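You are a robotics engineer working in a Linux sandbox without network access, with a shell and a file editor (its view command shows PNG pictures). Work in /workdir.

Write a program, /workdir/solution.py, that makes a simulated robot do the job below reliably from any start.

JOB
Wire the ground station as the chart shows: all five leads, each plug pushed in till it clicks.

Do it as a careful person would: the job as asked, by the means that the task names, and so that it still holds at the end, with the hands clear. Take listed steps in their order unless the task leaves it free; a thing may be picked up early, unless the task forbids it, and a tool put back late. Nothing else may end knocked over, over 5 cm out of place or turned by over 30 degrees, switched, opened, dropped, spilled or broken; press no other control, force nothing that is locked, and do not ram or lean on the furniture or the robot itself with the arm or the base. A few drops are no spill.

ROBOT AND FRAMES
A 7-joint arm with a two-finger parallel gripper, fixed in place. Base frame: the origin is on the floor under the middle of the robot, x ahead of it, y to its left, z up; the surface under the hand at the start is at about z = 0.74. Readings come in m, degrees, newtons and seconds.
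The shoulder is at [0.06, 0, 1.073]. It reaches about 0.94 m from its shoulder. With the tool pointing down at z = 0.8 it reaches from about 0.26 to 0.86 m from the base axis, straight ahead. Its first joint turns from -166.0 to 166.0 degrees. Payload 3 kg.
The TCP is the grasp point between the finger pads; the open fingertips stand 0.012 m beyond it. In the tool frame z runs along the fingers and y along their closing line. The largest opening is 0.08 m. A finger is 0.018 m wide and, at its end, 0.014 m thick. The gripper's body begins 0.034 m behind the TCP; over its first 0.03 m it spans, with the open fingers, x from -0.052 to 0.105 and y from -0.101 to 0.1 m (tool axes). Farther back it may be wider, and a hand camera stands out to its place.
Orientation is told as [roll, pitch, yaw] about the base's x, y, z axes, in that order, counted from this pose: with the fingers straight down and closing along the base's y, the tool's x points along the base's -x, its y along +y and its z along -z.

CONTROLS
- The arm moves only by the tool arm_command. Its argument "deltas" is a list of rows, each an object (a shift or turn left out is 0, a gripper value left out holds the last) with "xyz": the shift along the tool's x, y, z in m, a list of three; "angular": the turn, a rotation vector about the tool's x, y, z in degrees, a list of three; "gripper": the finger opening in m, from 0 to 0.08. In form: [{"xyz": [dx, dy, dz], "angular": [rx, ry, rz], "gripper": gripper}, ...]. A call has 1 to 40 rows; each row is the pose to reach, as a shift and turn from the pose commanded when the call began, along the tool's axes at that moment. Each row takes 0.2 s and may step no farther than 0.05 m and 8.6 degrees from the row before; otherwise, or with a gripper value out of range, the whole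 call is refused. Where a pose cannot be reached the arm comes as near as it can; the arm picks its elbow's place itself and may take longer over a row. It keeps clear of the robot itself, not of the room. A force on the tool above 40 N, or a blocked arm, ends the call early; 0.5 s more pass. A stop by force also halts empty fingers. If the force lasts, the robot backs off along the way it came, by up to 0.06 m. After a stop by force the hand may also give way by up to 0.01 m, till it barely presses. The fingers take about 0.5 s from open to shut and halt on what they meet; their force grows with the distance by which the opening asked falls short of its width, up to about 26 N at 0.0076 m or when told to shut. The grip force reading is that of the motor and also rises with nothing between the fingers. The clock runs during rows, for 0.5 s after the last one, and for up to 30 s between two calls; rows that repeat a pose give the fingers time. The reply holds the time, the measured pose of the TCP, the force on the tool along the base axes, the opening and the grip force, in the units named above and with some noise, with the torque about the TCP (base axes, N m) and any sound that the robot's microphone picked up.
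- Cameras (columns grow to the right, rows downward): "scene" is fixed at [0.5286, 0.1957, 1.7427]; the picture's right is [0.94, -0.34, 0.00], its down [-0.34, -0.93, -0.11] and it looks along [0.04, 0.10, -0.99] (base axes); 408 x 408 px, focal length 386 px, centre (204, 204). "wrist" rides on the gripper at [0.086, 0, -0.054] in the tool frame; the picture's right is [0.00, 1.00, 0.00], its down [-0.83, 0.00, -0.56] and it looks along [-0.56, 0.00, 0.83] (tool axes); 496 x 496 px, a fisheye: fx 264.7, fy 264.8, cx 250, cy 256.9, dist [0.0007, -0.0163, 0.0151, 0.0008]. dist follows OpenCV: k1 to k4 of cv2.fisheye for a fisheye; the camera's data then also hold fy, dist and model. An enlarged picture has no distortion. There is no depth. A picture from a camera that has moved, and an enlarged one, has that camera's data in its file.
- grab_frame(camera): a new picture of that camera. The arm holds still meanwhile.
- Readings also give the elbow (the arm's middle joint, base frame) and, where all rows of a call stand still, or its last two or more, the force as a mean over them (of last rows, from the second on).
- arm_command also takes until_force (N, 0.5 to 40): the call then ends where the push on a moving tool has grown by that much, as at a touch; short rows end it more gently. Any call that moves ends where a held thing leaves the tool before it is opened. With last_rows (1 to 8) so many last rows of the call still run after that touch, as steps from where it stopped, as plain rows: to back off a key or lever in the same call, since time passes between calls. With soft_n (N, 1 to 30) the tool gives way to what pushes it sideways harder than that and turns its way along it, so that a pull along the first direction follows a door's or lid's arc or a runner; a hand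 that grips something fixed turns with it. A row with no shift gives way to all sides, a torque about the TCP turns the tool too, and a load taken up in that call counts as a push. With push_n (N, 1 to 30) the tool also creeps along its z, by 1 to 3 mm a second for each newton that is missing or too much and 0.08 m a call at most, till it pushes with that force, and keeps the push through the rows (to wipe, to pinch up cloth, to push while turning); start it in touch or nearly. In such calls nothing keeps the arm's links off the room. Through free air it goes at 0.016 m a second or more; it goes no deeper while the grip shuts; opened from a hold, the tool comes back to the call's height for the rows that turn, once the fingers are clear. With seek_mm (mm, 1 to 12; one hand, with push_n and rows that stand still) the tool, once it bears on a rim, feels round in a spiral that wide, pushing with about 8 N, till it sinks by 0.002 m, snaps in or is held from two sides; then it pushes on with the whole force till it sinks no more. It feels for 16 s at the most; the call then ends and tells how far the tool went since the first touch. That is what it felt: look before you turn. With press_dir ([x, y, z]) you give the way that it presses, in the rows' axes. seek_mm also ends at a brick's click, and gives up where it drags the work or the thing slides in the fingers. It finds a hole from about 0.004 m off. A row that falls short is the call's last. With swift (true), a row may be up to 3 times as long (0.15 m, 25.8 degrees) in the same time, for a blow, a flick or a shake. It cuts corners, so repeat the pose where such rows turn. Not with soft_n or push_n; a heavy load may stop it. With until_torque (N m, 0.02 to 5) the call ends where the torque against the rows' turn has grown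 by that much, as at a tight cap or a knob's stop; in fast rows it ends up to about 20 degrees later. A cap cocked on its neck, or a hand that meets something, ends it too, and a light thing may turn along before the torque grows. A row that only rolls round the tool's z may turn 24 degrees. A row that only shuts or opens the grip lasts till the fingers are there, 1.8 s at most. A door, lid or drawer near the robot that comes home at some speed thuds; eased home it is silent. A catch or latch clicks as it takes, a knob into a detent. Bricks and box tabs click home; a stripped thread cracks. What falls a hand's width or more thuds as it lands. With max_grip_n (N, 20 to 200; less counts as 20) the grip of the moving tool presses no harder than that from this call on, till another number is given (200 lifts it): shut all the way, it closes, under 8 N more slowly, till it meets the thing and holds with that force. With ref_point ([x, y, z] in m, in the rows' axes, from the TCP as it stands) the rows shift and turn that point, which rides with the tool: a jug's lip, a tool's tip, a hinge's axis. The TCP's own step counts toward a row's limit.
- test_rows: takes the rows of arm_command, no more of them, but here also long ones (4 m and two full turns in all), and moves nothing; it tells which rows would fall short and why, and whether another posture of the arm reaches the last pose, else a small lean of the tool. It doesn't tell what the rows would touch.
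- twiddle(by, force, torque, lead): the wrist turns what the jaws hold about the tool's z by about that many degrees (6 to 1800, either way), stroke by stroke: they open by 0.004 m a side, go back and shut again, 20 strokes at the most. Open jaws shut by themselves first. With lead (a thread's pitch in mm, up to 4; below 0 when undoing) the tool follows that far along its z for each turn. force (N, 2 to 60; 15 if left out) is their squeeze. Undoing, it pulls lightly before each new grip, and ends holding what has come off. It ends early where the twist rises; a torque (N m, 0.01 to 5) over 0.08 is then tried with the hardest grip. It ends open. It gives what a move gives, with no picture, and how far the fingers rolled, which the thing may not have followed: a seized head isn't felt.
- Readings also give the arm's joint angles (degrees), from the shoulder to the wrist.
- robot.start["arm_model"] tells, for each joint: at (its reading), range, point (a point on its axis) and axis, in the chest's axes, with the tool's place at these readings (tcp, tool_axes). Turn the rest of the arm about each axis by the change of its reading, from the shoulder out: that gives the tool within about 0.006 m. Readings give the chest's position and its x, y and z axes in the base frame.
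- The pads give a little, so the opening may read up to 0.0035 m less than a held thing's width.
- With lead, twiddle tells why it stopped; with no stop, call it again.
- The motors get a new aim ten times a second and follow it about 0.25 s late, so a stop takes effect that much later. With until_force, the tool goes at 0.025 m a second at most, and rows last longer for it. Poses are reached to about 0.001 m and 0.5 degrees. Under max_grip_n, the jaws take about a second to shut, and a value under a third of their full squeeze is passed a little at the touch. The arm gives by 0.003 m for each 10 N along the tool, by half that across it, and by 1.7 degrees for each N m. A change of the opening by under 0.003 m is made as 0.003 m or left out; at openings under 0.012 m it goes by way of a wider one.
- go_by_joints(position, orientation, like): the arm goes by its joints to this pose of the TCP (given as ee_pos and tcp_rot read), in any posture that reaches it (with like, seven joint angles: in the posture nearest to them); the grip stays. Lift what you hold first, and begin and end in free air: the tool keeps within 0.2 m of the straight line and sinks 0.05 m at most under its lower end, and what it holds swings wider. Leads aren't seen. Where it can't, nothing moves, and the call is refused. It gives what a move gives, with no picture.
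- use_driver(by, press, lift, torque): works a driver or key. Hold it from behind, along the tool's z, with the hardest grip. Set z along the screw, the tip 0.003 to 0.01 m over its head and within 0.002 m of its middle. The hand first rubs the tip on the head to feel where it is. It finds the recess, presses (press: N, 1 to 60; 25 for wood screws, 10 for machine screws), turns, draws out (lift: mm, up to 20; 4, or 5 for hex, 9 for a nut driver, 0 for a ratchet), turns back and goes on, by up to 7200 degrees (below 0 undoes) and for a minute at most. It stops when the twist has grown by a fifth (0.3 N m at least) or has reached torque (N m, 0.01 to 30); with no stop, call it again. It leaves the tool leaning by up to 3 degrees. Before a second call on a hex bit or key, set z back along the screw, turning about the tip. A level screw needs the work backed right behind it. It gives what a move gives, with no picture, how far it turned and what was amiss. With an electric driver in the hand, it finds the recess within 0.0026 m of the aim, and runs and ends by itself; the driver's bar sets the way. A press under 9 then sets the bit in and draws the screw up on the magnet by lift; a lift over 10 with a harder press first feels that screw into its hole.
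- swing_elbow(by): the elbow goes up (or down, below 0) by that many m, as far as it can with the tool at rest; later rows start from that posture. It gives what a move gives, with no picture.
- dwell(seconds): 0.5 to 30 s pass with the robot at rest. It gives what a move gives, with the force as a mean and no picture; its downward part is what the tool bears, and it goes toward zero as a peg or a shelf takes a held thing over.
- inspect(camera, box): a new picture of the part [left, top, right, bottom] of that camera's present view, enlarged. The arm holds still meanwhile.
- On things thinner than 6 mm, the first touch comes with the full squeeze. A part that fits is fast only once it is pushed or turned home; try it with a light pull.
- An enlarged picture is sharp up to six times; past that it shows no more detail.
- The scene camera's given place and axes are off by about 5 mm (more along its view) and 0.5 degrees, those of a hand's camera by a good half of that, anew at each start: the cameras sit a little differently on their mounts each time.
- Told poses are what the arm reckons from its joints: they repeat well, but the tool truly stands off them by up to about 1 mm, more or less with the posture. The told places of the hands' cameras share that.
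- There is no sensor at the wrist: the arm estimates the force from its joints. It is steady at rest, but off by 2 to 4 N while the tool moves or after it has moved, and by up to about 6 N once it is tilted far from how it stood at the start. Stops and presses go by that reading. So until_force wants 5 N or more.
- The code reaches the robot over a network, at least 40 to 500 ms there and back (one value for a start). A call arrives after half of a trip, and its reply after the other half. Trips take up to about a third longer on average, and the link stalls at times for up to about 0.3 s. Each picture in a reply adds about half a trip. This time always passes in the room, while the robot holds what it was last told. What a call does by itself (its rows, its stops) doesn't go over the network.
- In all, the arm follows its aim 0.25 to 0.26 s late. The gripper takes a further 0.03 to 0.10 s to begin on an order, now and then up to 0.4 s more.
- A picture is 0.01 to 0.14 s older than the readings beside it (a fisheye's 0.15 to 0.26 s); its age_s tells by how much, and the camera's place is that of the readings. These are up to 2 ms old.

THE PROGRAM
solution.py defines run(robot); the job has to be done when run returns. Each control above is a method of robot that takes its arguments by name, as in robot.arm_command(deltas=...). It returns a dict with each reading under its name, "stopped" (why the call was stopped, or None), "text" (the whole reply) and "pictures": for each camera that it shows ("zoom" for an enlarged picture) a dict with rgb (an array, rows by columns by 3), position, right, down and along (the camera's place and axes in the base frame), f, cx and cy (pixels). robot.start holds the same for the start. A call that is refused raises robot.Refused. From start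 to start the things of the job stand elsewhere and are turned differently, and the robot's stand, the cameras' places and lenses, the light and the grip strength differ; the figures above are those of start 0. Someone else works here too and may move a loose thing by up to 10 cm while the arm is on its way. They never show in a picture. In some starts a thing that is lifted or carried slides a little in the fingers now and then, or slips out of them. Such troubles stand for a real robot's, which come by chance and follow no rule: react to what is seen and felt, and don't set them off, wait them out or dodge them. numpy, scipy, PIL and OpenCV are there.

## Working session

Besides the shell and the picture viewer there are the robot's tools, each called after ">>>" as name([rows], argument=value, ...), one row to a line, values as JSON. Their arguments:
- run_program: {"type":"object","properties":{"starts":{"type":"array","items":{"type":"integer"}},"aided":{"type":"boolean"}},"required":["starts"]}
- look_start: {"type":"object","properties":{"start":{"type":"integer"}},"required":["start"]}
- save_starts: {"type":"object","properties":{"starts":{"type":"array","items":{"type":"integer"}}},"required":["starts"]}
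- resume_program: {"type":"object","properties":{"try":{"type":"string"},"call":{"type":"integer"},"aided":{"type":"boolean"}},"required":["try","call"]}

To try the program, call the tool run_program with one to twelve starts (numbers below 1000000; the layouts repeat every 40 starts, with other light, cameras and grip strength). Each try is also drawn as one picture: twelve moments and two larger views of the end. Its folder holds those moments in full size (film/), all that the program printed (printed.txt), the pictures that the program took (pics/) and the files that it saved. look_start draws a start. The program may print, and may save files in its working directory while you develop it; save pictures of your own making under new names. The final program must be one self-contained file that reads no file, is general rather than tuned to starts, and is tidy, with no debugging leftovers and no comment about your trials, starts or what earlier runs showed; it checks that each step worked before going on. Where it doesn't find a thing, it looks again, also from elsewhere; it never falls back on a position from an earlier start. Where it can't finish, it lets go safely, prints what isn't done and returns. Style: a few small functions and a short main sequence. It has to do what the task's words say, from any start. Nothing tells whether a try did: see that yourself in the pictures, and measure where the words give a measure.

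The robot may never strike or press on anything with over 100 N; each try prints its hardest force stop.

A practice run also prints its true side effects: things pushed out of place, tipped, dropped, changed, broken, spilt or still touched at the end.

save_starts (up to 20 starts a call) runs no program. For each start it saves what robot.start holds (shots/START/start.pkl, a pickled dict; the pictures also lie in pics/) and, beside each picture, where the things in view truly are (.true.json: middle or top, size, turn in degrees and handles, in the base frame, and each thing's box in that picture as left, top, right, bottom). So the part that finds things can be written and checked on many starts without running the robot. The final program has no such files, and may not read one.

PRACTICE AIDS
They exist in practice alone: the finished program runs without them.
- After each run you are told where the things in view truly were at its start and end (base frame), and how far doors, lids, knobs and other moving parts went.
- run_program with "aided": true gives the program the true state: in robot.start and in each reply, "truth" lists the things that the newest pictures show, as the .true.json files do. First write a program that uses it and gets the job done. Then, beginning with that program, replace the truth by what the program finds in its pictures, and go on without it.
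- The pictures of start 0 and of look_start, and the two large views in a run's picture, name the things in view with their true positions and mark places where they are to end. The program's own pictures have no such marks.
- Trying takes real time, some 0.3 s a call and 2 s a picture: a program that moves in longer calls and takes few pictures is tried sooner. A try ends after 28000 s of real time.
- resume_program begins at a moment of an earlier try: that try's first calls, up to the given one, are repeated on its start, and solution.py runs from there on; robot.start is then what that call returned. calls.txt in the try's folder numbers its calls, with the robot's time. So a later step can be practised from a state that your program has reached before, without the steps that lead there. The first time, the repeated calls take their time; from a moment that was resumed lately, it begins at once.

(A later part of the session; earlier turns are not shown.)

```bash
cd /workdir; cat src/f_plan.py; cat tmp/rv.py; cat tmp/ed.py
```

```text
# ---------------------------------------------------------------- choosing a grasp

# The fingers come down at `entry` and go on to `tool`; they take the plug itself or its cable.
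Grasp = namedtuple('Grasp', 'cost plug tool entry opening by_cable')
FINGER_HALF, FINGER_THICK, FINGERTIP = 9 * MM, 14 * MM, 12 * MM
RIM = np.array([corner for along in np.linspace(-1, 1, 25)
                for corner in ((along, 1, 0), (along, -1, 0), (1, along, 0), (-1, along, 0))])
PALM = MM * np.vstack([RIM * (21, 102, 0) + (0, 0, -34), RIM * (12, 17, 0) + (-41, 0, -46),
                       RIM * (17, 14, 0) + (92, 0, -51)])
# Ways in: how far from the grasp the fingers come down, and how high their tips slide from there.
SLIDES = ([(side * far * Y, 5 * MM) for side in (-1, 1) for far in (0.014, 0.026)]
          + [(far * euler('z', angle) @ Y, 13 * MM) for angle in range(0, 360, 45) for far in (0.016, 0.03)])


def walls(scene):
    """What the hand must keep off: the left, right, front and top of each fixed thing."""
    plugs = [(socket.x - socket.kind.width / 2 - 2 * MM, socket.x + socket.kind.width / 2 + 2 * MM,
              -socket.kind.body - RELIEF - 3 * MM, SOCKET_Z + socket.kind.height / 2 + MM)
             for socket in SOCKETS if scene.outs[socket] < np.inf]
    return np.array([(-0.028, 0.484, -3 * MM, BOX_TOP + 1.5 * MM), (-0.1, 1, 0.049, 1), (0.73, 1, -0.08, 1)]
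                    + plugs)


def has_room(arm, fixed, tool, opening):
    """Whether the arm reaches that pose with its hand clear of the fixed things."""
    fingers = [RIM * (FINGER_HALF, opening / 2 + FINGER_THICK + flare, 0) + (FINGERTIP - 3.5 * flare) * Z
               for flare in (0, 5 * MM, 11 * MM)]
    x, y, z = apply(tool, np.vstack([PALM, *fingers])).T[..., None]
    left, right, front, top = fixed.T
    return (-125 < heading_of(tool) < 195 and arm.overreach(tool)[0] < 0
            and not np.any((x > left) & (x < right) & (y > front) & (z < top)))


def low_hand(place, heading, lean):
    """The hand with the lowest corner of its fingertips half a millimetre over the place."""
    tilt = np.radians(lean)
    return hand(place + (FINGERTIP * np.cos(tilt) + FINGER_HALF * np.sin(tilt) + 0.5 * MM) * Z, heading, lean)


def lean_of(tool):
    return np.degrees(np.arcsin(-tool[2, 0]))


def crowding(points, place, heading, opening, margin=1.5 * MM):
    """For each point, how surely it lies under or between fingers that come down at the place."""
    across, along, _ = ((points - place) @ euler('z', heading)).T
    inside = np.minimum(FINGER_HALF - abs(along), opening / 2 + FINGER_THICK - abs(across))
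    return ramp(inside, -margin, margin)


def way_in(points, place, heading, opening):
    """The cost and the start of the best way in: straight down, or pushing aside what hangs over."""
    there = crowding(points, place, heading, opening) * (points[:, 2] > place[2] + MM)
    ways = [(0.4 * there.sum(), np.zeros(3))]
    for offset, height in SLIDES if ways[0][0] > 1.5 else []:
        offset = euler('z', heading) @ offset + max(height - place[2], 0) * Z
        low = points[:, 2] < place[2] + offset[2] + MM
        blocked = there[low].sum() + crowding(points[~low], place + offset, heading, opening).sum()
        ways.append((1 + 50 * np.linalg.norm(offset) + 0.4 * blocked, offset))
    return sorted(ways, key=lambda way: way[0])


def strangers(scene, plug, strip, half_width, within=0.07):
    """The points round about a strip of the plug's lead, less those of the strip itself."""
    across, along, _ = apply(np.linalg.inv(strip), scene.points).T
    own = (abs(across) < half_width + 3 * MM) & (scene.colours == plug.colour)
    nose = apply(np.linalg.inv(plug.pose), scene.points) - (0, plug.kind.body / 2 + 3 * MM, 0)
    metal = (abs(nose) < (plug.kind.nose_width / 2 + 3 * MM, plug.kind.nose, 8 * MM)).all(1)
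    return scene.points[(np.hypot(across, along) < within) & ~own & ~metal]


def grasps(arm, scene, plug, socket):
    """Ways to take the plug, and ways to pinch its cable so as to draw it clear."""
    fixed, width = walls(scene), plug.kind.width
    spots = []
    points = strangers(scene, plug, plug.pose, width / 2)
    for along, rise, skew in itertools.product((-3, 0, -7), (0, 4.3), (0, -10, 10, -20, 20, -32, 32)):
        place = apply(plug.pose, (0, along * MM, -plug.kind.height / 2))
        place[2] = max(place[2] - 2.5 * MM, rise * MM)
        cost = abs(along + 2) / 4 + (skew / 16) ** 2 + 0.7 * rise + 20 * max(0.9 - plug.score, 0)
        spots.append((cost, points, place, yaw_of(plug.pose), skew, width, False))
    for count, spot in enumerate(follow_cable(scene.points[scene.colours == plug.colour], plug)[1:11]):
        points, place = strangers(scene, plug, spot, CABLE / 2), spot[:3, 3] * (1, 1, 0)
        place[2] = max(spot[2, 3] - 7 * MM, -0.3 * MM)
        spots += [(6 + 0.4 * count + abs(skew) / 20, points, place, yaw_of(spot), skew, CABLE + 3 * MM, True)
                  for skew in (0, -20, 20, -40, 40)]
    for cost, points, place, heading, skew, width, by_cable in spots:
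        slant = np.radians(abs(skew))
        opening = width / np.cos(slant) + 2 * FINGER_HALF * np.tan(slant) + 6 * MM
        for lean in (0, 3, 6, 10, 13):
            tool = low_hand(place, heading + skew, lean)
            at_socket = hand(mouth(socket) + (0, -0.008, 0.007), 0, lean)
            if has_room(arm, fixed, tool, opening) and (by_cable or arm.overreach(at_socket)[0] < 0):
                ways = way_in(points, place, heading + skew, opening)
                extra, offset = next(way for way in ways if has_room(arm, fixed, shifted(tool, way[1]), opening))
                yield Grasp(cost + extra + (lean / 8) ** 2, plug, tool, shifted(tool, offset), opening, by_cable)
                break


def pairings(scene):
    """Each loose plug with its socket, such that a lead with like ends does not cross itself."""
    for socket in SOCKETS:
        sockets = [other for other in SOCKETS if fits(socket, other) and scene.outs[other] == np.inf]
        plugs = [plug for plug in scene.plugs if fits(plug, socket)]
        if plugs and socket in sockets:
            rightward = sum(plug.pose[:3, 0] for plug in plugs) + 0.5 * X
            plugs.sort(key=lambda plug: apply(plug.pose, -0.07 * Y) @ rightward)
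            yield plugs[min(sockets.index(socket), len(plugs) - 1)], socket


def drawback(scene, plug, socket):
    """How much harder this plug, if it goes in next, makes the rest of the job."""
    other = next(other for other in SOCKETS if other.colour == socket.colour and other != socket)
    part = np.linspace(0, 1, 60)
    arch = np.c_[socket.x + (other.x - socket.x) * part ** 2 * (3 - 2 * part), -0.03 - 0.57 * part * (1 - part)]
    covered = sum(ramp(np.linalg.norm(arch - loose.pose[:2, 3], axis=1).min(), 0.035, 0.015)
                  for loose in scene.plugs if loose.colour != plug.colour)
    if scene.outs[other] < np.inf:
        return 2 * covered - 8
    return 2 * covered + 15 * (other == SOCKETS[0]) + 5 * (other == SOCKETS[-1])


def choose(arm, scene, tried):
    """The best grasp and its socket; grasps like those already tried count as worse."""
    options = []
    for plug, socket in pairings(scene):
        cost = drawback(scene, plug, socket)
        for grasp in grasps(arm, scene, plug, socket):
            again = sum(2 * ramp(np.linalg.norm((old.tool - grasp.tool)[:3, 3]), 0.012, 0.003)
                        + 2 * (old.by_cable == grasp.by_cable and overlap(old.plug, plug))
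                        for old in tried if old.plug.colour == plug.colour)
            options.append((cost + grasp.cost + again, grasp, socket))
    return min(options, key=lambda option: option[0], default=(0, None, None))[1:]


def pushed_along(points, start, move):
    """For each point, how far shut fingers would push it on a straight move."""
    far = np.linalg.norm(move[:2])
    ahead, aside = ((points - start)[:, :2] @ [[move[0], -move[1]], [move[1], move[0]]] / far).T
    return (far + 0.012 - ahead) * ((ahead > 0) & (abs(aside) < 0.018))


def parking(arm, scene, plug, tool, dragged):
    """A pose for the tool that brings the plug to a place where it is easy to take.

    The farther back the cable is held, the more the plug follows only a pull along it.
    """
    fixed, grip = walls(scene), np.linalg.inv(plug.pose) @ tool
    points = strangers(scene, plug, plug.pose, 0.012, 0.2)
    back = (tool - plug.pose)[:3, 3] * (1, 1, 0)
    trailing = ramp(np.linalg.norm(back), 0.025, 0.08)
    heading = yaw_of(plug.pose)
    heading -= np.clip(heading - np.clip(heading, -15, 15), -45, 45) * (1 - trailing)
    opening, options = plug.kind.width + 0.012, []
    for x, y in itertools.product(np.arange(0.01, 0.58, 0.01), np.arange(-0.2, -0.055, 0.01)):
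        move = np.array([x, y, 0]) - plug.pose[:3, 3] * (1, 1, 0)
        far = np.linalg.norm(move)
        if 0.015 < far < (0.08 if dragged else 0.16):
            target = pose((x, y, plug.kind.height / 2), euler('z', heading)) @ grip
            if all(has_room(arm, fixed, each, opening) for each in (target, low_hand((x, y, 0), heading, 3))):
                cost = 30 * far + 0.1 * min(crowding(points, (x, y, 0), heading, opening, 0.012).sum(), 80)
                if dragged:
                    pushed = pushed_along(points, tool[:3, 3], (target - tool)[:3, 3])
                    cost += 0.3 * ramp(pushed, 0.012, 0.045).sum()
                    cost += 200 * trailing * (far - move @ back / np.linalg.norm(back))
                options.append((cost, target))
    return min(options, key=lambda option: option[0], default=(0, shifted(tool, -0.03 * Y)))[1]
from dev import *
import sys,time
g=lib('a_head','b_arm','c_station','d_survey','e_leads','f_plan'); globals().update({k:v for k,v in g.items() if k not in('project',)})
def rundir(r): return r if '/' in str(r) else sorted(glob.glob('runs/%s'%r if '_' in str(r) else 'runs/%03d_*'%int(r)))[0]
def views_of(ls): return [LeadView(View(load(l['file']),l['frame'],l['mount'])) for l in ls]
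def rounds(d):
    L=runlog(rundir(d)); out=[]; prev=None
    for l in L:
        if l['tag']=='scan':
            if prev!='scan' or len(out[-1]['scan'])==6: out.append(dict(scan=[],other=[]))
            out[-1]['scan'].append(l)
        elif out: out[-1]['other'].append(l)
        prev=l['tag']
    return out
def outline(v,p,colour=(255,0,255),im=None,n=2):
    im=v.picture['rgb'].copy() if im is None else im
    cs,_=cv2.findContours(silhouette(v,plug_parts(p.kind)[:n],p.pose),cv2.RETR_EXTERNAL,cv2.CHAIN_APPROX_NONE); cv2.drawContours(im,cs,-1,colour,1); return im
def crop(v,im,c,half,size=300):
    u=v.project(np.array(c)); r=half*v.picture['f']/np.linalg.norm(c-v.eye)
    M=np.array([[size/2/r,0,size/2-u[0]*size/2/r],[0,size/2/r,size/2-u[1]*size/2/r]])
    return cv2.warpAffine(im,M,(size,size),flags=cv2.INTER_CUBIC)

def show(run,ks,out='tmp/m.png',half=0.07,cols=6,size=300,at=None):
    d=rundir(run); R=rounds(d); S=pickle.load(open(d+'/scenes.pkl','rb')); ims=[]
    for k in ks:
        sc=S[k]; V=views_of(R[k]['scan'])
        c=np.array(at) if at is not None else sc['grasp'][0][:3,3]*(1,1,0.4)
        W=sorted(V,key=lambda v:abs(v.eye[0]-c[0]))[:2]
        quads=[]
        if 'grasp' in sc:
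            tool,entry,op=sc['grasp']
            quads=[(apply(t,[(x*9*MM,s*(op/2+y),12*MM) for x,y in((-1,0),(1,0),(1,14*MM),(-1,14*MM))]),col) for t,col in((entry,(0,160,0)),(tool,(0,255,255))) for s in(-1,1)]
        for v in W:
            im=crop(v,v.picture['rgb'],c,half,size); u=v.project(c); r=half*v.picture['f']/np.linalg.norm(c-v.eye)
            for q,col in quads: cv2.polylines(im,[np.int32((v.project(q)-u)*size/2/r+size/2)],True,col,1)
            cv2.putText(im,'r%d'%k,(3,15),0,0.5,(255,0,255),1); ims.append(im)
        im=np.full((size,size,3),60,np.uint8); px=lambda p:np.int32((np.asarray(p)[...,:2]-c[:2])*(-1,1)*size/2/half+size/2)
        PAL=dict(yellow=(255,255,0),red=(255,0,0),white=(255,255,255),blue=(0,80,255),black=(0,255,0))
        for i in np.argsort(sc['points'][:,2]):
            p=sc['points'][i]; cv2.circle(im,tuple(px(p).tolist()),2,(np.array(PAL[sc['colours'][i]])*(0.35+0.65*min(p[2]/0.036,1))).tolist(),-1)
        for q,col in quads: cv2.polylines(im,[px(q)],True,col,1)
        for colr,kd,P,s in sc['plugs']:
            w,l=kd[1]/2,kd[3]/2; cv2.polylines(im,[px(apply(P,[(-w,-l,0),(w,-l,0),(w,l,0),(0,l+kd[4],0),(-w,l,0)]))],True,(255,0,255),1)
        ims.append(im)
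    montage(ims,out,cols)
def overview(run,k,size=(900,420)):
    V=views_of(rounds(run)[k]['scan']); V.sort(key=lambda v:v.eye[0])
    P=grid(np.array([0.25,-0.12,0.015]),-X,span(0.33,0.66/size[0]),Y,span(0.33*size[1]/size[0],0.66/size[0]))
    W=[V[0],V[2],V[4]]; near=np.argmin([abs(P[...,0]-v.eye[0]) for v in W],0)
    S=[v.sample(P) for v in W]; im=np.choose(near[...,None],S).astype(np.uint8)
    cv2.putText(im,'%s r%d'%(run,k),(3,15),0,0.5,(255,0,255),1); return im
if __name__=='__main__':
    if sys.argv[1]=='o': montage([overview(sys.argv[2],int(k)) for k in sys.argv[3:]],'tmp/m.png',2)
    else: show(sys.argv[1],[int(k) for k in sys.argv[2:]])
def sub(p,*pairs):
    p='/workdir/src/'+p+'.py'; s=open(p).read()
    for a,b in pairs:
        assert s.count(a)==1,(s.count(a),a)
        s=s.replace(a,b)
    open(p,'w').write(s)
def between(p,a,b,new):
    p='/workdir/src/'+p+'.py'; s=open(p).read(); i=s.index(a); j=s.index(b,i) if b else len(s)
    open(p,'w').write(s[:i]+new+s[j:])
```

```bash
cd /workdir; cat src/c_station.py src/d_survey.py; ls runs | tail -20; nproc; free -g
```

```text
# ---------------------------------------------------------------- finding the station

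def box_colours(rgb):
    """How much each pixel looks like the top of each of the four boxes."""
    red, green, blue = np.moveaxis(rgb, -1, 0)
    total = red + green + blue + 30
    seen = total > 45
    plain = ramp(blue / (np.maximum(red, green) + 5), 0.75, 0.9) * seen
    return {'red': ramp((red - np.maximum(green, blue)) / total, 0.15, 0.3),
            'green': ramp((green - np.maximum(red, blue)) / total, 0.02, 0.07),
            'grey': plain * ramp(total, 620, 520),
            'black': plain * ramp(total, 450, 330)}


def box_stencil(colour, yaw, step):
    """Weights that reward a box's colour on its top and punish it just behind and beside it."""
    offsets = span(0.3, step)
    local = grid(0, X, offsets, Y, offsets) @ euler('z', yaw) + (0.228, 0, 0)
    left, right = BOXES[colour]
    beyond = np.maximum(np.maximum(left - local[..., 0], local[..., 0] - right),
                        local[..., 1] - BOX_DEPTH)
    top = (beyond < 0) & (local[..., 1] > 0)
    rim = (beyond > 0) & (beyond < 0.03) & (local[..., 1] > 0)
    if colour in ('red', 'green'):
        return (top / top.sum() - 0.7 * rim / rim.sum()).astype(np.float32)
    return (0.4 * top / top.sum()).astype(np.float32)


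def find_boxes(views, centre, half, step, yaws):
    """The score and frame of the best match of the row of boxes, facing the robot."""
    points = grid(np.array([*centre[:2], TABLE + BOX_TOP]), X, span(half, step), Y, span(half, step))
    looks = [box_colours(view.sample(points)) for view in views]
    maps = {colour: np.mean([look[colour] for look in looks], 0, np.float32) for colour in BOXES}
    best = (0, None)
    for yaw in yaws:
        turn = euler('z', yaw)
        score = sum(cv2.filter2D(maps[colour], -1, box_stencil(colour, yaw, step),
                                 borderType=cv2.BORDER_CONSTANT) for colour in BOXES)
        score[points @ turn[:, 1] < 0.3] = 0
        if score.max() > best[0]:
            middle = points[np.unravel_index(score.argmax(), score.shape)]
            best = (score.max(), pose(middle - turn @ (0.228, 0, BOX_TOP), turn))
    return best


# A known point, on the station or (with the tool's pose) on the hand, and where a picture shows it.
Sighting = namedtuple('Sighting', 'point tool picture pixel')
PAD_CORNER = np.array([9, 9.4, 9.7]) * MM


def mouth(socket):
    return np.array([socket.x, 0, SOCKET_Z])


def bezel_match(view, socket, reach, step):
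    """How well the socket's white bezel fits at each shift within `reach` on the boxes' front."""
    width, height = socket.kind.bezel
    across, down = span(width / 2 + 2 * MM, step)[None], span(height / 2 + 2 * MM, step)[:, None]
    outside = (np.hypot(across, down) - width / 2 if socket.kind.round
               else np.maximum(abs(across) - width / 2, abs(down) - height / 2))
    bezel = ramp(outside, 0.3 * MM, -0.3 * MM) * ramp(outside, -3.6 * MM, -2.8 * MM)
    front = view.sample(grid(mouth(socket), X, span(across.max() + reach, step),
                             Z, span(down.max() + reach, step)))
    return cv2.matchTemplate(front.min(2), bezel.astype(np.float32), cv2.TM_CCOEFF_NORMED)


def peak(score, step):
    """Where a map of shifts along x and z peaks, between its cells."""
    row, column = np.clip(np.unravel_index(score.argmax(), score.shape), 1, len(score) - 2)
    fine = [0.5 * (a - c) / min(a - 2 * b + c, -1e-6)
            for a, b, c in (score[row, column - 1:column + 2], score[row - 1:row + 2, column])]
    across, up = (np.array([column, row]) + np.clip(fine, -1, 1) - len(score) // 2) * step
    return across * X + up * Z


def sight_sockets(view, sockets, reach):
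    """A sighting of each of the sockets whose bezel shows clearly."""
    shift = peak(sum(np.maximum(bezel_match(view, socket, reach, 0.5 * MM), 0) ** 2
                     for socket in sockets), 0.5 * MM)
    near = View(view.picture, np.linalg.inv(pose(-shift) @ view.camera
                                            @ np.linalg.inv(View(view.picture).camera)))
    scores = [(socket, bezel_match(near, socket, 4 * MM, 0.2 * MM)) for socket in sockets]
    return [Sighting(mouth(socket), None, view.picture,
                     near.project(mouth(socket) + peak(score, 0.2 * MM)))
            for socket, score in scores if score.max() > 0.78]


def sight_fingers(arm, gap):
    """Sightings of the corners at the fingertips where the dark pads meet the white fingers."""
    arm.move(arm.command, rest=3, grip=gap)
    tool, step, sightings = arm.told, 0.2 * MM, []
    picture = arm.look(apply(arm.measured, corners(PAD_CORNER * (1, 0, 1), (0, gap / 2 + 0.024, 0.012)))).picture
    view = View(picture, tool, arm.mount)
    across, down = np.meshgrid(span(6 * MM, step), span(6 * MM, step))
    pattern = np.where((down > 0) | (across > 4.8 * MM), 0.5, across > 0).astype(np.float32)
    for side in (-1, 1):
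        corner = (PAD_CORNER + arm.gap / 2 * Y) * (1, side, 1)
        seen = view.sample(grid(corner, side * Y, span(14 * MM, step), Z, span(14 * MM, step)))
        score = cv2.matchTemplate(seen.mean(2), pattern, cv2.TM_CCOEFF_NORMED)
        outward, _, deeper = peak(score, step)
        if score.max() > 0.7:
            sightings.append(Sighting(corner, tool, picture,
                                      view.project(corner + (0, side * outward, deeper))))
    return sightings


def adjust(arm, sightings):
    """Fits the station's frame, the camera's mount and the fingers' place; gives the misfit."""
    def unpack(x):
        shift, turn, camera_shift, camera_turn, fingers = x.reshape(5, 3)
        frame = pose(arm.frame[:3, 3] + shift * MM, euler('xyz', turn + (0, 0, yaw_of(arm.frame))))
        return frame, pose(camera_shift * MM, euler('xyz', camera_turn)), pose(fingers * MM)

    def misfit(x):
        frame, mount, tip = unpack(x)
        errors = []
        for point, tool, picture, pixel in sightings:
            view = View(picture, frame if tool is None else tool @ tip, mount)
            scale = np.linalg.norm(point - view.eye) / picture['f'] / MM
            errors += list((view.project(point) - pixel) * scale * (1 if tool is None else 3))
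        spread = np.array([30, 30, 30, 0.02, 0.1, 5, 4, 4, 4, 0.4, 0.4, 0.4, 1, 1, 1])
        return np.array([*errors, *(0.2 * x / spread), 0.2 * (frame[2, 3] - TABLE) / MM])

    fit = least_squares(misfit, np.zeros(15), loss='soft_l1', f_scale=0.4)
    arm.calibrate(*unpack(fit.x))
    return np.sqrt(np.mean(fit.fun[:2 * len(sightings)] ** 2)) * MM


def survey(arm):
    """Looks at the sockets from several sides, to fix their places and the camera's mount."""
    arm.move(hand((0.225, -0.12, 0.24)), rest=2, grip=0.08)
    whole = View(arm.robot.grab_frame(camera='wrist')['pictures']['wrist'])
    score, frame = find_boxes([whole], apply(arm.frame, (0.228, 0, 0)), 0.36, 0.004,
                              yaw_of(arm.frame) + np.arange(-12, 13))
    if score < 1.3:
        return False
    arm.calibrate(frame, np.eye(4), np.eye(4))
    arm.move(hand((0.225, -0.15, 0.09), 0, -15))
    fingers = sight_fingers(arm, 0.06) + sight_fingers(arm, 0.02)
    arm.move(arm.command, grip=0.08)
    sightings = []
    for x, heading, lean in [(0.225, 0, 25), (0.06, 0, 25), (0.06, 25, 0), (0.06, -25, 0),
                             (0.19, 25, 0), (0.27, -25, 0), (0.39, 0, 25), (0.39, 25, 5),
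                             (0.39, -25, 5)]:
        place = (x, 0, 0.09 + 0.001 * lean) - 0.055 * euler('z', heading) @ Y
        arm.move(arm.within_reach(hand(place, heading, lean)), rest=2)
        sockets = [socket for socket in SOCKETS if abs(socket.x - x) < 0.09]
        view = arm.look([corners(mouth(socket), (0.015, 0, 0.015)) for socket in sockets])
        sightings += sight_sockets(view, sockets, 0.008 if len(sightings) > 4 else 0.02)
        error = adjust(arm, sightings + fingers) if sightings else np.inf
    return len(sightings) >= 16 and len(fingers) >= 3 and error < 0.7 * MM


def find_station(arm):
    """Sets the arm's frame to the station's; looks again from higher up and round about."""
    robot, start = arm.robot, arm.measured
    views = [View(picture) for picture in robot.start['pictures'].values()]
    for swing in (0, -40, 40, None):
        score, frame = max((find_boxes(some, (0.2, 0), 0.95, 0.008, range(-180, 180, 4))
                            for some in (views, views[:1], views[1:])), key=lambda found: found[0])
        if score > 1.0:
            arm.calibrate(frame, np.eye(4), np.eye(4))
            if survey(arm):
                return True
        if swing is not None:
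            lookout = pose(0.08 * Z, euler('z', swing)) @ start
            arm.move(shifted(arm.command, 0.1 * Z), np.linalg.inv(arm.frame) @ lookout, rest=2)
            views = [View(robot.grab_frame(camera=name)['pictures'][name])
                     for name in ('scene', 'wrist')]
    return False

016_start10
016_start12
016_start14
016_start17
016_start3
016_start30
016_start36
016_start37
017_start0
018_start9
019_start5
020_start5
021_start5
021_start77
022_start41
022_start48
022_start55
022_start70
022_start73
022_start79
2
               total        used        free      shared  buff/cache   available
Mem:               3           0           3           0           0           3
Swap:              0           0           0
```

```bash
cd /workdir; for r in 022_start48 022_start70 022_start73 022_start79; do echo == $r; cut -c1-260 runs/$r/lines.txt; echo; done
```

```text
== 022_start48
r0 n38 9 bla (482,-106,6) h26 s1.16 c0.2 a-3 | dz 0.5 gap 1.6 MISS | --
r1 n57 4 blu (359,-63,6) h16 s1.03 c0.2 a-3 | dz 0.5 gap -0.7 | bac 33.4 own 0.98 oth 0.01 hei 1.00 pit 1.00 pus 0.07 OK
r2 n87 8 blu (395,-50,6) h-41 s1.03 c4.4 a-7 m20 l10 | dz 0.7 gap -0.9 | bac 36.3 own 0.95 oth 0.00 hei 3.2 pit -4.0 pus -5.6 OK
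r3 n120 0 yel (0,-89,4) h11 s1.29 c0.8 a-3 l6 | dz 0.6 gap -1.5 | bac 37.3 own 0.75 oth 0.00 hei 0.50 pit 5.0 dep -8.2 pus -0.81 OK
r4 n154 2 yel (67,-54,5) h-21 s1.27 c0.8 a-3 m10 l3 | dz 0.2 gap -1.3 | own 0.80 oth 0.00 hei 0.25 pit 2.0 dep -8.3 pus -0.77 OK
r5 n186 5 red (163,-88,6) h-15 s1.27 c0.2 a-3 | dz 0.6 gap -1.3 | own 0.93 oth 0.00 hei -4.7 pit 13.0 dep -7.6 pus -0.56 dep -4.1 pus -1.6 dep -4.4 pus 1.9 dep -4.6 pus -0.64 dep -5.4 pus 0.85 dep -3.5 pus -1.00 dep -5.4 pus 2.3 dep -3.8 pus -0.93 dep -4.4 pus
r6 n322 5 red (135,-80,6) h13 s1.26 c0.2 a-3 | dz 0.8 gap -1.1 | own 0.92 oth 0.00 hei 0.50 pit 5.0 dep -6.2 pus -0.08 OK
r7 n353 1 red (184,-96,5) h-68 s1.18 c2.0 a-3 m20 l3 | dz 0.6 gap -1.1 | bac 9.9 own 0.86 oth 0.00 hei 1.8 pit 15.0 dep -7.9 dep -12.4 dep -8.6 dep -12.8 dep -8.0 dep -16.4 dep -11.8 dep -12.6 dep -11.2 dep -14.5 dep -11.2 dep -12.6 dep -10.7 dep -12.5 park (1
r8 n471 1 red (167,-106,5) h-15 s1.28 c0.4 a-3 l3 | dz 0.8 gap -1.3 | own 0.92 oth 0.00 hei 0.25 pit 4.0 dep -5.8 pus -0.83 OK
r9 n504 6 whi (269,-87,5) h19 s1.10 c0.2 a-3 | dz 0.6 gap -0.9 | bac 32.0 own 0.88 oth 0.00 hei 2.2 pit 6.0 pus -0.25 OK
r10 n535 3 whi (203,-78,4) h36 s0.93 c3.8 a-3 e(-24,-17,13) | dz 0.7 gap -0.8 | bac 26.9 own 0.80 oth 0.00 hei 3.5 pit -3.0 pus -3.2 OK
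r11 n568 9 bla (482,-108,5) h26 s1.15 c0.2 a-3 | dz 0.6 gap -1.1 | own 0.99 oth 0.01 hei -1.8 pit -15.0 dep -6.7 pus -1.3 OK
r12 n600 7 bla (395,-29,5) h14 s0.81 c7.2 CABLE a-70 | dz 1.0 gap -1.3 | park (420,-99) --
r13 n623 7 bla (379,-122,4) h55 s1.12 c0.2 a-3 | dz 0.6 gap -1.3 | bac 18.4 own 0.98 oth 0.00 hei 0.25 pit 5.0 dep -6.4 pus -0.57 OK

== 022_start70
r0 n38 0 yel (78,-151,5) h3 s1.29 c0.2 a-3 | dz 0.8 gap -1.2 | own 0.75 oth 0.00 hei 1.2 pit 3.0 dep -10.9 pus -1.19 OK
r1 n68 2 yel (111,-139,6) h-63 s1.27 c1.4 a-7 | dz 0.5 gap -1.1 | bac 39.1 own 0.80 oth 0.01 hei 0.25 pit 3.0 dep -7.8 pus -0.69 OK
r2 n98 5 red (161,-62,5) h19 s1.22 c0.2 a-3 | dz 0.8 gap -1.0 | own 0.92 oth 0.00 hei 0.25 pit 4.0 dep -6.6 pus -1.3 OK
r3 n131 1 red (119,-82,5) h27 s1.26 c0.2 a-3 | dz 0.7 gap -1.0 | own 0.92 oth 0.00 hei 0.50 pit 5.0 dep -6.9 pus -1.13 OK
r4 n164 8 blu (375,-96,6) h35 s1.09 c0.2 a-3 | dz 0.9 gap -0.8 | bac 33.3 own 0.98 oth 0.01 hei 1.5 pit -1.00 pus -1.6 OK
r5 n196 4 blu (304,-88,5) h29 s0.92 c1.8 a-7 m10 | dz 0.7 gap -0.7 | bac 28.5 own 0.97 oth 0.01 hei 3.0 pit -2.0 pus -3.6 OK
r6 n228 6 whi (251,-91,5) h-51 s0.99 c5.1 a-3 l10 e(9,-12,13) | dz 8.5 gap 6.1 MISS | --
r7 n249 9 bla (514,-131,4) h-96 s1.27 c5.6 a-3 z17 e(-25,2,0) | dz 0.4 gap -1.3 | bac 50.8 own 0.97 oth 0.01 hei 0.52 pit -18.0 dep -5.2 pus -1.6 OK
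r8 n282 AGAIN 9 out 4.0 | dz -0.7 gap -1.3 | <pop@289> dep -8.6 dep -7.9 dep -8.1 dep -9.3 dep -7.7 dep -7.7 dep -11.9 --
r9 n353 9 bla (464,-93,6) h-28 s1.23 c5.2 a0 z17 e(6,12,0) | dz -0.2 gap -1.3 | own 0.96 oth 0.01 hei -1.5 pit 6.0 dep -5.5 pus 1.9 OK
r10 n386 7 bla (494,-110,6) h-105 s1.28 c0.9 a0 | dz 0.7 gap -1.1 | own 0.99 oth 0.00 hei 2.0 pit -6.0 dep -8.5 dep -7.2 pus 0.40 OK
r11 n425 3 whi (226,-68,5) h-21 s0.93 c6.4 a0 | dz 5.1 gap -1.1 | own 0.76 oth 0.01 hei 2.0 pit 14.0 pus -1.7 OK
r12 n453 AGAIN 4 out 3.9 | dz -0.8 gap -0.5 | <pop@462> pus -2.3 OK
r13 n482 AGAIN 7 out 5.5 | dz 0.7 gap -1.3 | <pop@490> dep -6.2 pus -1.8 OK
r14 n510 6 whi (234,-88,5) h-80 s0.97 c8.9 CABLE a-104 m44 z20 | dz 0.6 gap -1.4 | park (229,-109) --
r15 n533 6 whi (215,-82,6) h-62 s1.10 c10.9 a-3 m20 l6 e(1,-29,13) | dz 2.1 gap -0.6 | bac 40.9 own 0.58 oth 0.23 hei 3.2 pit -1.00 pus -9.6 pus -6.5 pus -11.0 pus -4.5 pus -4.4 pus -6.3 pus -10.5 pus -10.3 pus -10.2 pus -7.9 pus -10.3 pus -10.0 pus -5.3 pus -
r16 n656 6 whi (286,-67,7) h-32 s0.93 c6.1 a-7 m20 e(-29,6,13) | dz 0.6 gap -14.2 MISS | --
r17 n678 <pop, pop@667> 6 whi (289,-45,7) h-28 s1.10 c2.2 a-7 m10 l6 | dz 0.8 gap -0.7 | own 0.81 oth 0.00 hei -1.00 pit 17.0 pus -1.13 OK
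r18 n707 5 red (320,-85,6) h55 s1.18 c2.1 a0 m-20 | dz 1.0 gap -1.1 | own 0.91 oth 0.00 hei 2.0 pit 3.0 dep -7.4 pus -1.6 OK
r19 n740 1 red (170,-71,5) h35 s1.03 c4.4 a-7 l6 e(-24,-17,13) | dz 1.1 gap -1.3 | bac 35.7 own 0.90 oth 0.00 hei 3.8 pit 16.0 dep -7.9 dep -11.6 dep -11.1 dep -7.0 pus -1.3 OK

== 022_start73
r0 n38 8 blu (338,-73,5) h-2 s1.04 c0.2 a-3 | dz -0.2 gap -1.0 | bac 33.0 own 0.99 oth 0.00 hei -1.2 pit 19.0 pus -8.0 pus -13.1 pus -8.0 pus -11.8 pus -8.2 pus -14.3 pus -8.3 pus -14.5 pus -8.7 pus -13.3 pus -8.8 pus -11.9 pus -7.1 pus -13.4 park (350,-89) --
r1 n163 4 blu (292,-72,4) h13 s0.95 c0.5 a0 | dz 0.4 gap -1.0 | own 0.98 oth 0.01 hei -0.50 pit 1.00 pus 0.63 OK
r2 n195 8 blu (349,-82,4) h-40 s1.01 c0.4 a-3 l3 | dz -0.1 gap -1.0 | own 0.97 oth 0.00 hei 2.0 pit -2.0 pus -2.0 OK
r3 n227 9 bla (423,-137,3) h14 s1.21 c0.2 a-3 | dz -0.3 gap -1.3 | own 0.96 oth 0.01 hei -0.50 pit 7.0 dep -6.0 pus 0.75 OK
r4 n258 7 bla (351,-130,3) h68 s1.03 c2.0 a-3 e(13,-5,5) | dz -0.2 gap -1.5 | bac 31.5 own 0.99 oth 0.00 hei -2.5 pit 9.0 dep -5.3 pus 2.2 OK
r5 n290 AGAIN 9 out 4.2 | dz -0.4 gap -1.5 | <pop@299> dep -7.0 pus -4.6 OK
r6 n320 AGAIN 9 out 5.8 | dz 0.1 gap -1.5 | <pop@329> dep -5.6 pus -1.5 OK
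r7 n349 AGAIN 7 out 4.8 | dz -0.5 gap -1.8 | <pop@358> dep -7.0 pus -4.7 OK
r8 n377 AGAIN 7 out 4.5 | dz 0.4 gap -1.5 | <pop@386> dep -7.5 pus -4.8 OK
r9 n407 AGAIN 7 out 5.0 | dz -0.1 gap -1.5 | <pop@416> dep -5.1 pus -2.0 OK
r10 n437 AGAIN 7 out 5.8 | dz 0.3 gap -1.3 | <pop@444> dep -5.1 pus -2.6 OK
r11 n465 AGAIN 9 out 5.2 | dz -0.2 gap -1.5 | <pop@474> dep -6.9 pus -5.0 OK
r12 n495 AGAIN 9 out 3.5 | dz -0.5 gap -1.5 | <pop@502> dep -8.2 dep -10.4 dep -11.7 dep -7.5 pus -2.3 OK
r13 n542 0 yel (24,-131,6) h-9 s1.21 c2.1 a0 m-20 | dz 1.5 gap -1.5 | own 0.75 oth 0.00 hei 0.75 pit 6.0 dep -10.8 pus -1.09 OK
r14 n576 AGAIN 9 out 5.2 | dz 0.1 gap -1.5 | <pop@584> dep -5.3 pus -2.0 OK
r15 n605 AGAIN 9 out 5.8 | dz 0.0 gap -1.3 | <pop@613> dep -5.4 pus -1.6 OK
r16 n634 AGAIN 7 out 4.0 | dz -0.0 gap -1.3 | <pop@643> dep -7.6 pus -2.7 OK
r17 n664 AGAIN 9 out 5.5 | dz -0.2 gap -1.3 | <pop@671> dep -5.4 pus -1.8 OK
r18 n692 AGAIN 9 out 5.5 | dz -0.4 gap -1.3 | <pop@701> dep -9.5 dep -5.6 pus -3.9 OK
r19 n728 AGAIN 0 out 4.2 | dz 0.4 gap -1.2 | <pop@736> dep -10.1 pus -8.0 dep -9.8 pus -2.6 OK
r20 n765 AGAIN 7 out 4.0 | dz 0.4 gap -1.2 | <pop@774> dep -12.1 dep -8.0 dep -12.1 dep -7.6 pus -2.9 OK
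r21 n815 AGAIN 9 out 3.8 | dz 0.2 gap -1.5 | <pop@824> dep -9.2 dep -6.2 pus -3.0 OK

== 022_start79
r0 n38 0 yel (-8,-110,7) h36 s1.30 c0.2 a-3 | dz 0.5 gap -1.4 | bac 37.0 own 0.73 oth 0.00 hei -1.5 pit 19.0 dep -10.9 pus -1.7 OK
r1 n72 2 yel (130,-47,9) h-31 s1.01 c2.4 a-3 m20 l6 | dz 0.1 gap -1.1 | own 0.77 oth 0.01 hei -2.0 pit -7.0 dep -13.9 dep -9.6 pus -0.09 OK
r2 n112 3 whi (205,-93,5) h23 s1.23 c0.2 a-3 | dz -0.1 gap -1.1 | own 0.83 oth 0.00 hei 1.00 pit -2.0 pus -0.65 OK
r3 n143 6 whi (246,-66,4) h8 s1.14 c0.2 a-3 | dz -0.1 gap -0.8 | own 0.90 oth 0.00 hei 1.00 pit 7.0 pus 0.94 OK
r4 n172 4 blu (334,-63,6) h-13 s0.99 c0.2 a-3 | dz 0.3 gap -0.9 | bac 32.3 own 0.98 oth 0.01 hei -0.25 pit 1.00 pus 0.05 OK
r5 n203 8 blu (375,-83,5) h-28 s0.96 c0.2 a-3 | dz 0.0 gap -0.9 | own 0.99 oth 0.00 hei 0.25 pit -1.00 pus 0.12 OK
r6 n233 5 red (134,-96,5) h-71 s1.24 c3.5 a0 m20 | dz 1.6 gap -1.4 | bac 29.6 own 0.92 oth 0.00 hei 0.00 pit 5.0 dep -5.7 pus 0.06 OK
r7 n268 1 red (64,-60,8) h15 s1.21 c0.2 a-3 | dz -0.2 gap -1.1 | own 0.91 oth 0.00 hei 1.8 pit -3.0 dep -9.3 dep -9.2 dep -10.8 dep -10.3 dep -10.4 dep -7.6 pus -6.2 dep -11.1 park (50,-59) --
r8 n343 1 red (50,-59,7) h21 s1.20 c0.2 a-3 | dz 0.5 gap -1.1 | own 0.92 oth 0.00 hei 1.5 pit -3.0 dep -6.8 pus -0.68 OK
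r9 n376 9 bla (321,-148,5) h154 s0.87 c8.2 a-3 m-10 z17 e(-15,-21,0) | dz -0.2 gap -1.1 | <pop@384> <pop@385> own 0.69 oth 0.31 hei -2.5 pit 18.0 park (300,-129) -- POP
r10 n402 4 blu (422,-50,5) h-31 s1.05 c2.2 a-7 m10 l6 | dz 0.2 gap -0.9 | bac 36.4 own 0.98 oth 0.00 hei 2.0 pit -1.00 pus -1.7 OK
r11 n434 9 bla (320,-122,4) h-79 s1.24 c0.2 a-3 | dz -0.1 gap -1.4 | own 0.99 oth 0.00 hei -2.0 pit -14.0 dep -8.6 dep -9.3 dep -7.1 pus -1.4 OK
r12 n480 AGAIN 9 out 5.0 | dz -0.2 gap -1.8 | <pop@489> dep -8.1 dep -10.4 dep -5.6 pus -3.2 OK
r13 n523 7 bla (217,-98,8) h56 s0.85 c3.9 a-3 e(13,-8,12) | dz 6.2 gap 6.2 MISS | --
r14 n543 7 bla (219,-97,6) h59 s0.85 c8.4 CABLE a-100 m8 | dz -0.2 gap -1.4 | park (240,-109) --
r15 n566 7 bla (236,-118,6) h67 s1.00 c2.3 a-3 | dz 0.3 gap -1.1 | bac 28.2 own 0.98 oth 0.00 hei 1.5 pit -5.0 dep -9.4 dep -8.3 dep -9.6 dep -9.3 dep -7.8 dep -7.8 dep -10.3 park (210,-190) --
r16 n641 7 bla (216,-192,5) h55 s1.26 c0.6 a0 | dz 0.7 gap -1.4 | own 0.98 oth 0.00 hei -1.5 pit 10.0 dep -5.9 pus 0.98 OK
r17 n672 8 blu (220,-18,6) h46 s0.93 c7.2 CABLE a-67 m-36 z16 | dz -0.7 gap -1.7 | park (189,-89) --
r18 n696 8 blu (223,-49,5) h9 s0.86 c9.6 CABLE a-49 m-24 e(15,-25,12) | dz 0.5 gap -1.7 | park (240,-59) --
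r19 n717 AGAIN 9 out 3.8 | dz 0.2 gap -1.4 | <pop@724> dep -7.7 dep -10.0 dep -11.4 dep -7.8 dep -7.6 pus -2.3 OK
r20 n773 8 blu (245,-55,5) h1 s0.89 c6.4 CABLE a-50 m-20 | dz 0.5 gap -1.7 | park (240,-69) --
r21 n795 8 blu (245,-63,5) h-3 s0.90 c7.2 CABLE a-67 m-28 | dz -0.1 gap -1.4 | park (240,-79) --
```

```bash
cd /workdir; ./py tmp/rv.py o 022_start79 0 6 9 10 13 17 20 21
```

```text
(no output)
```

View /workdir/tmp/m.png

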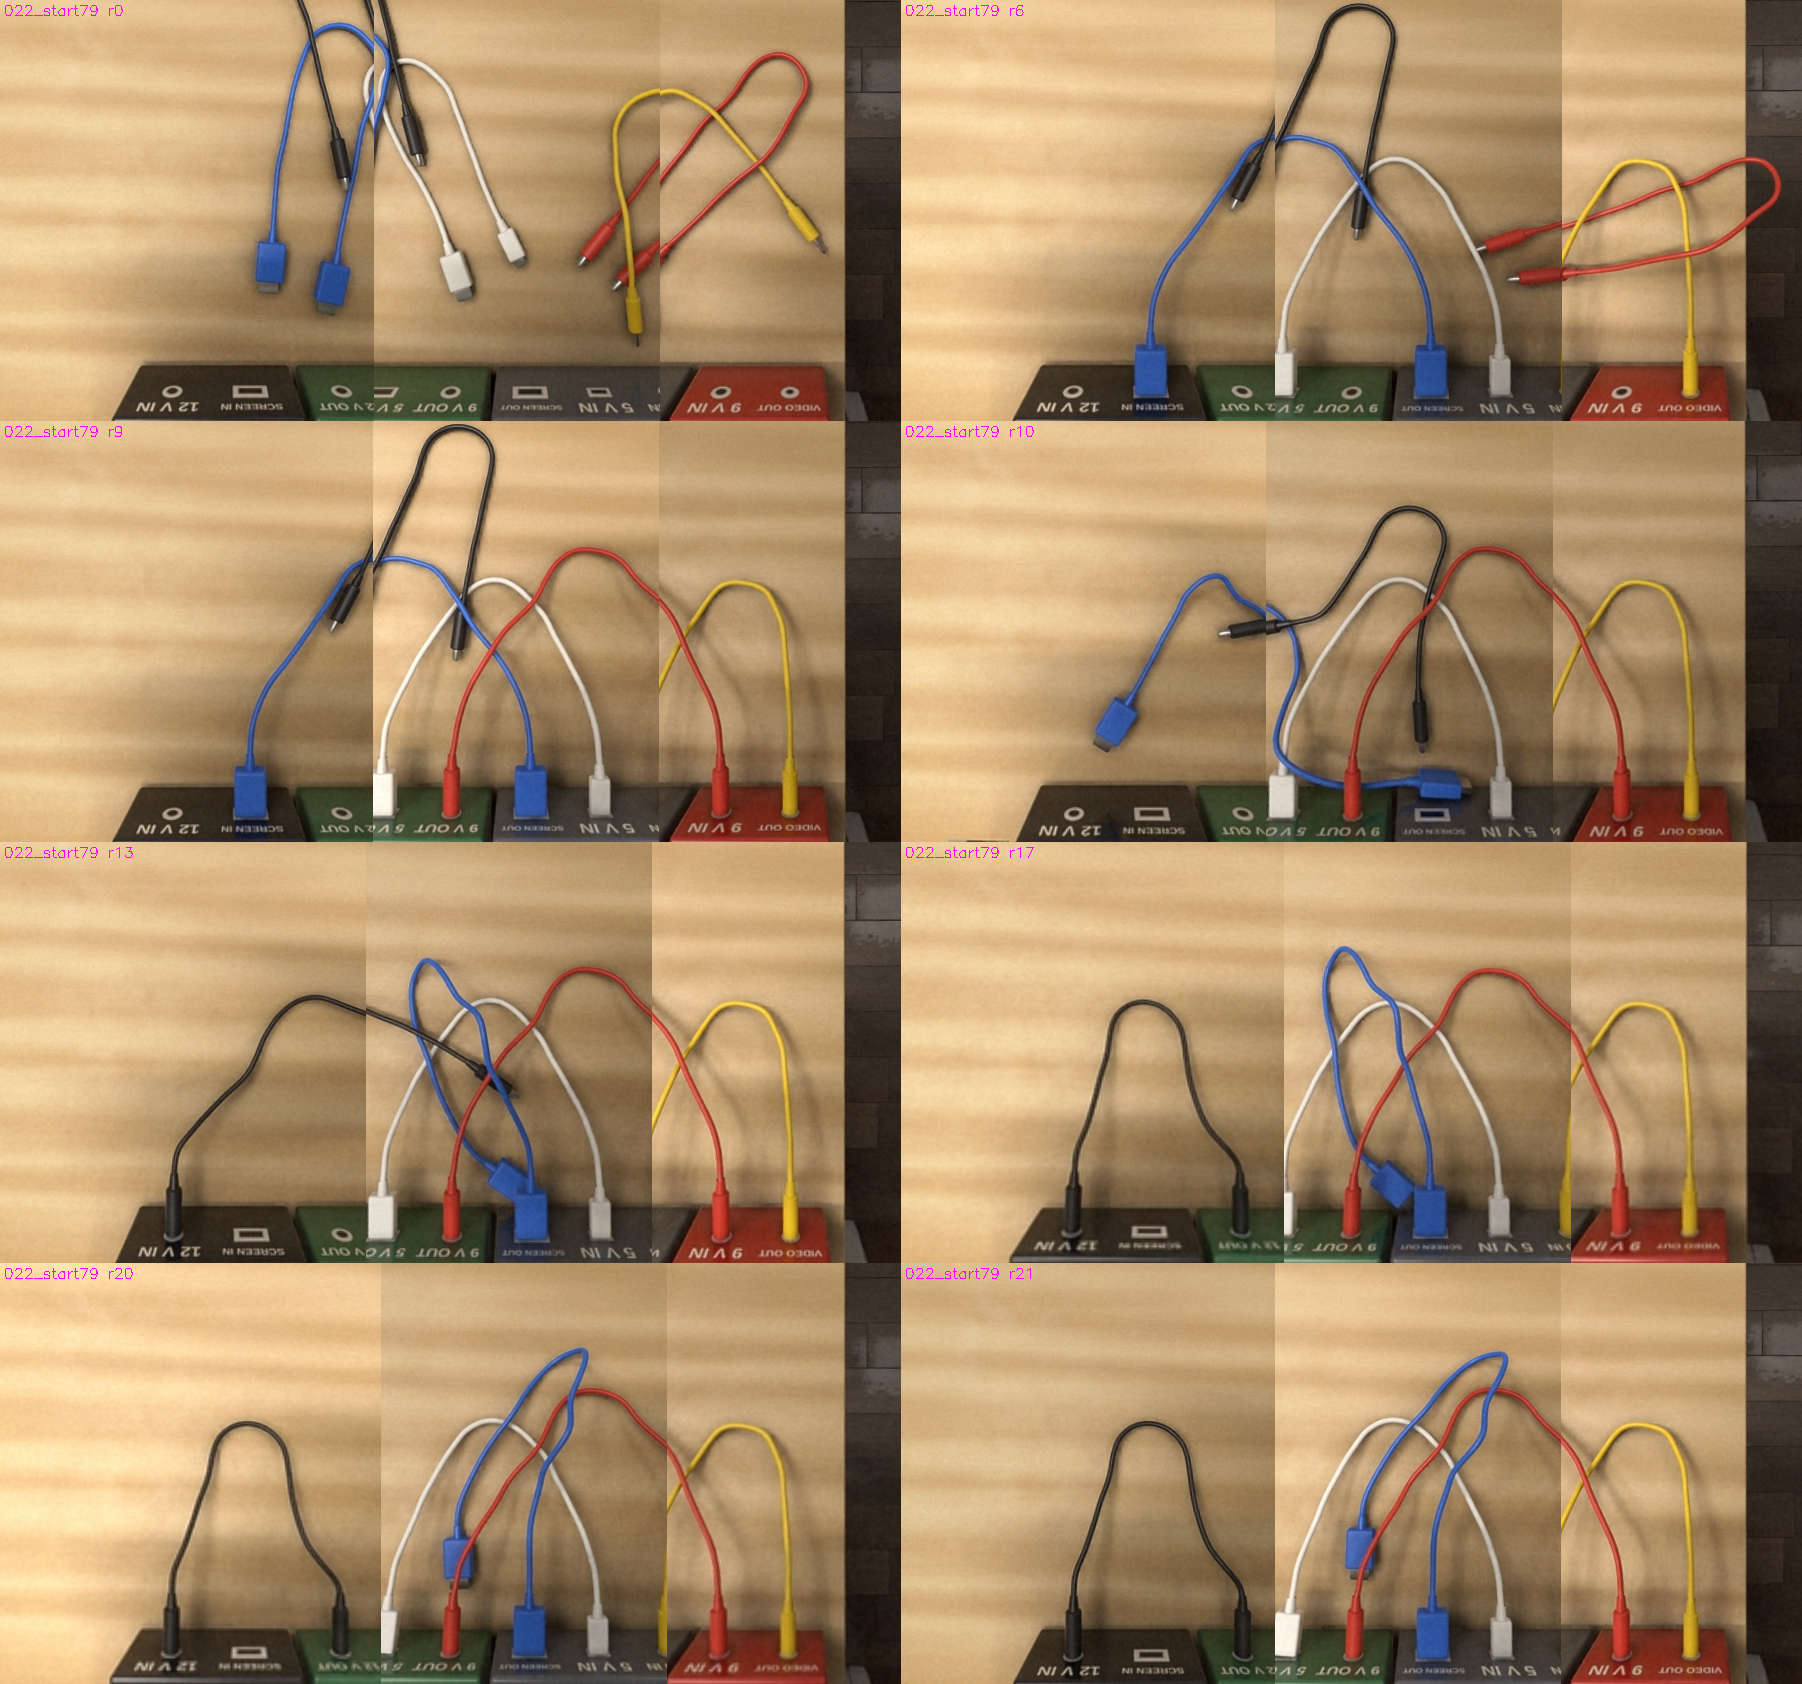

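```bash
cd /workdir; ./py tmp/rv.py o 022_start70 0 4 6 11 14 15 16 17
```

```text
(no output)
```

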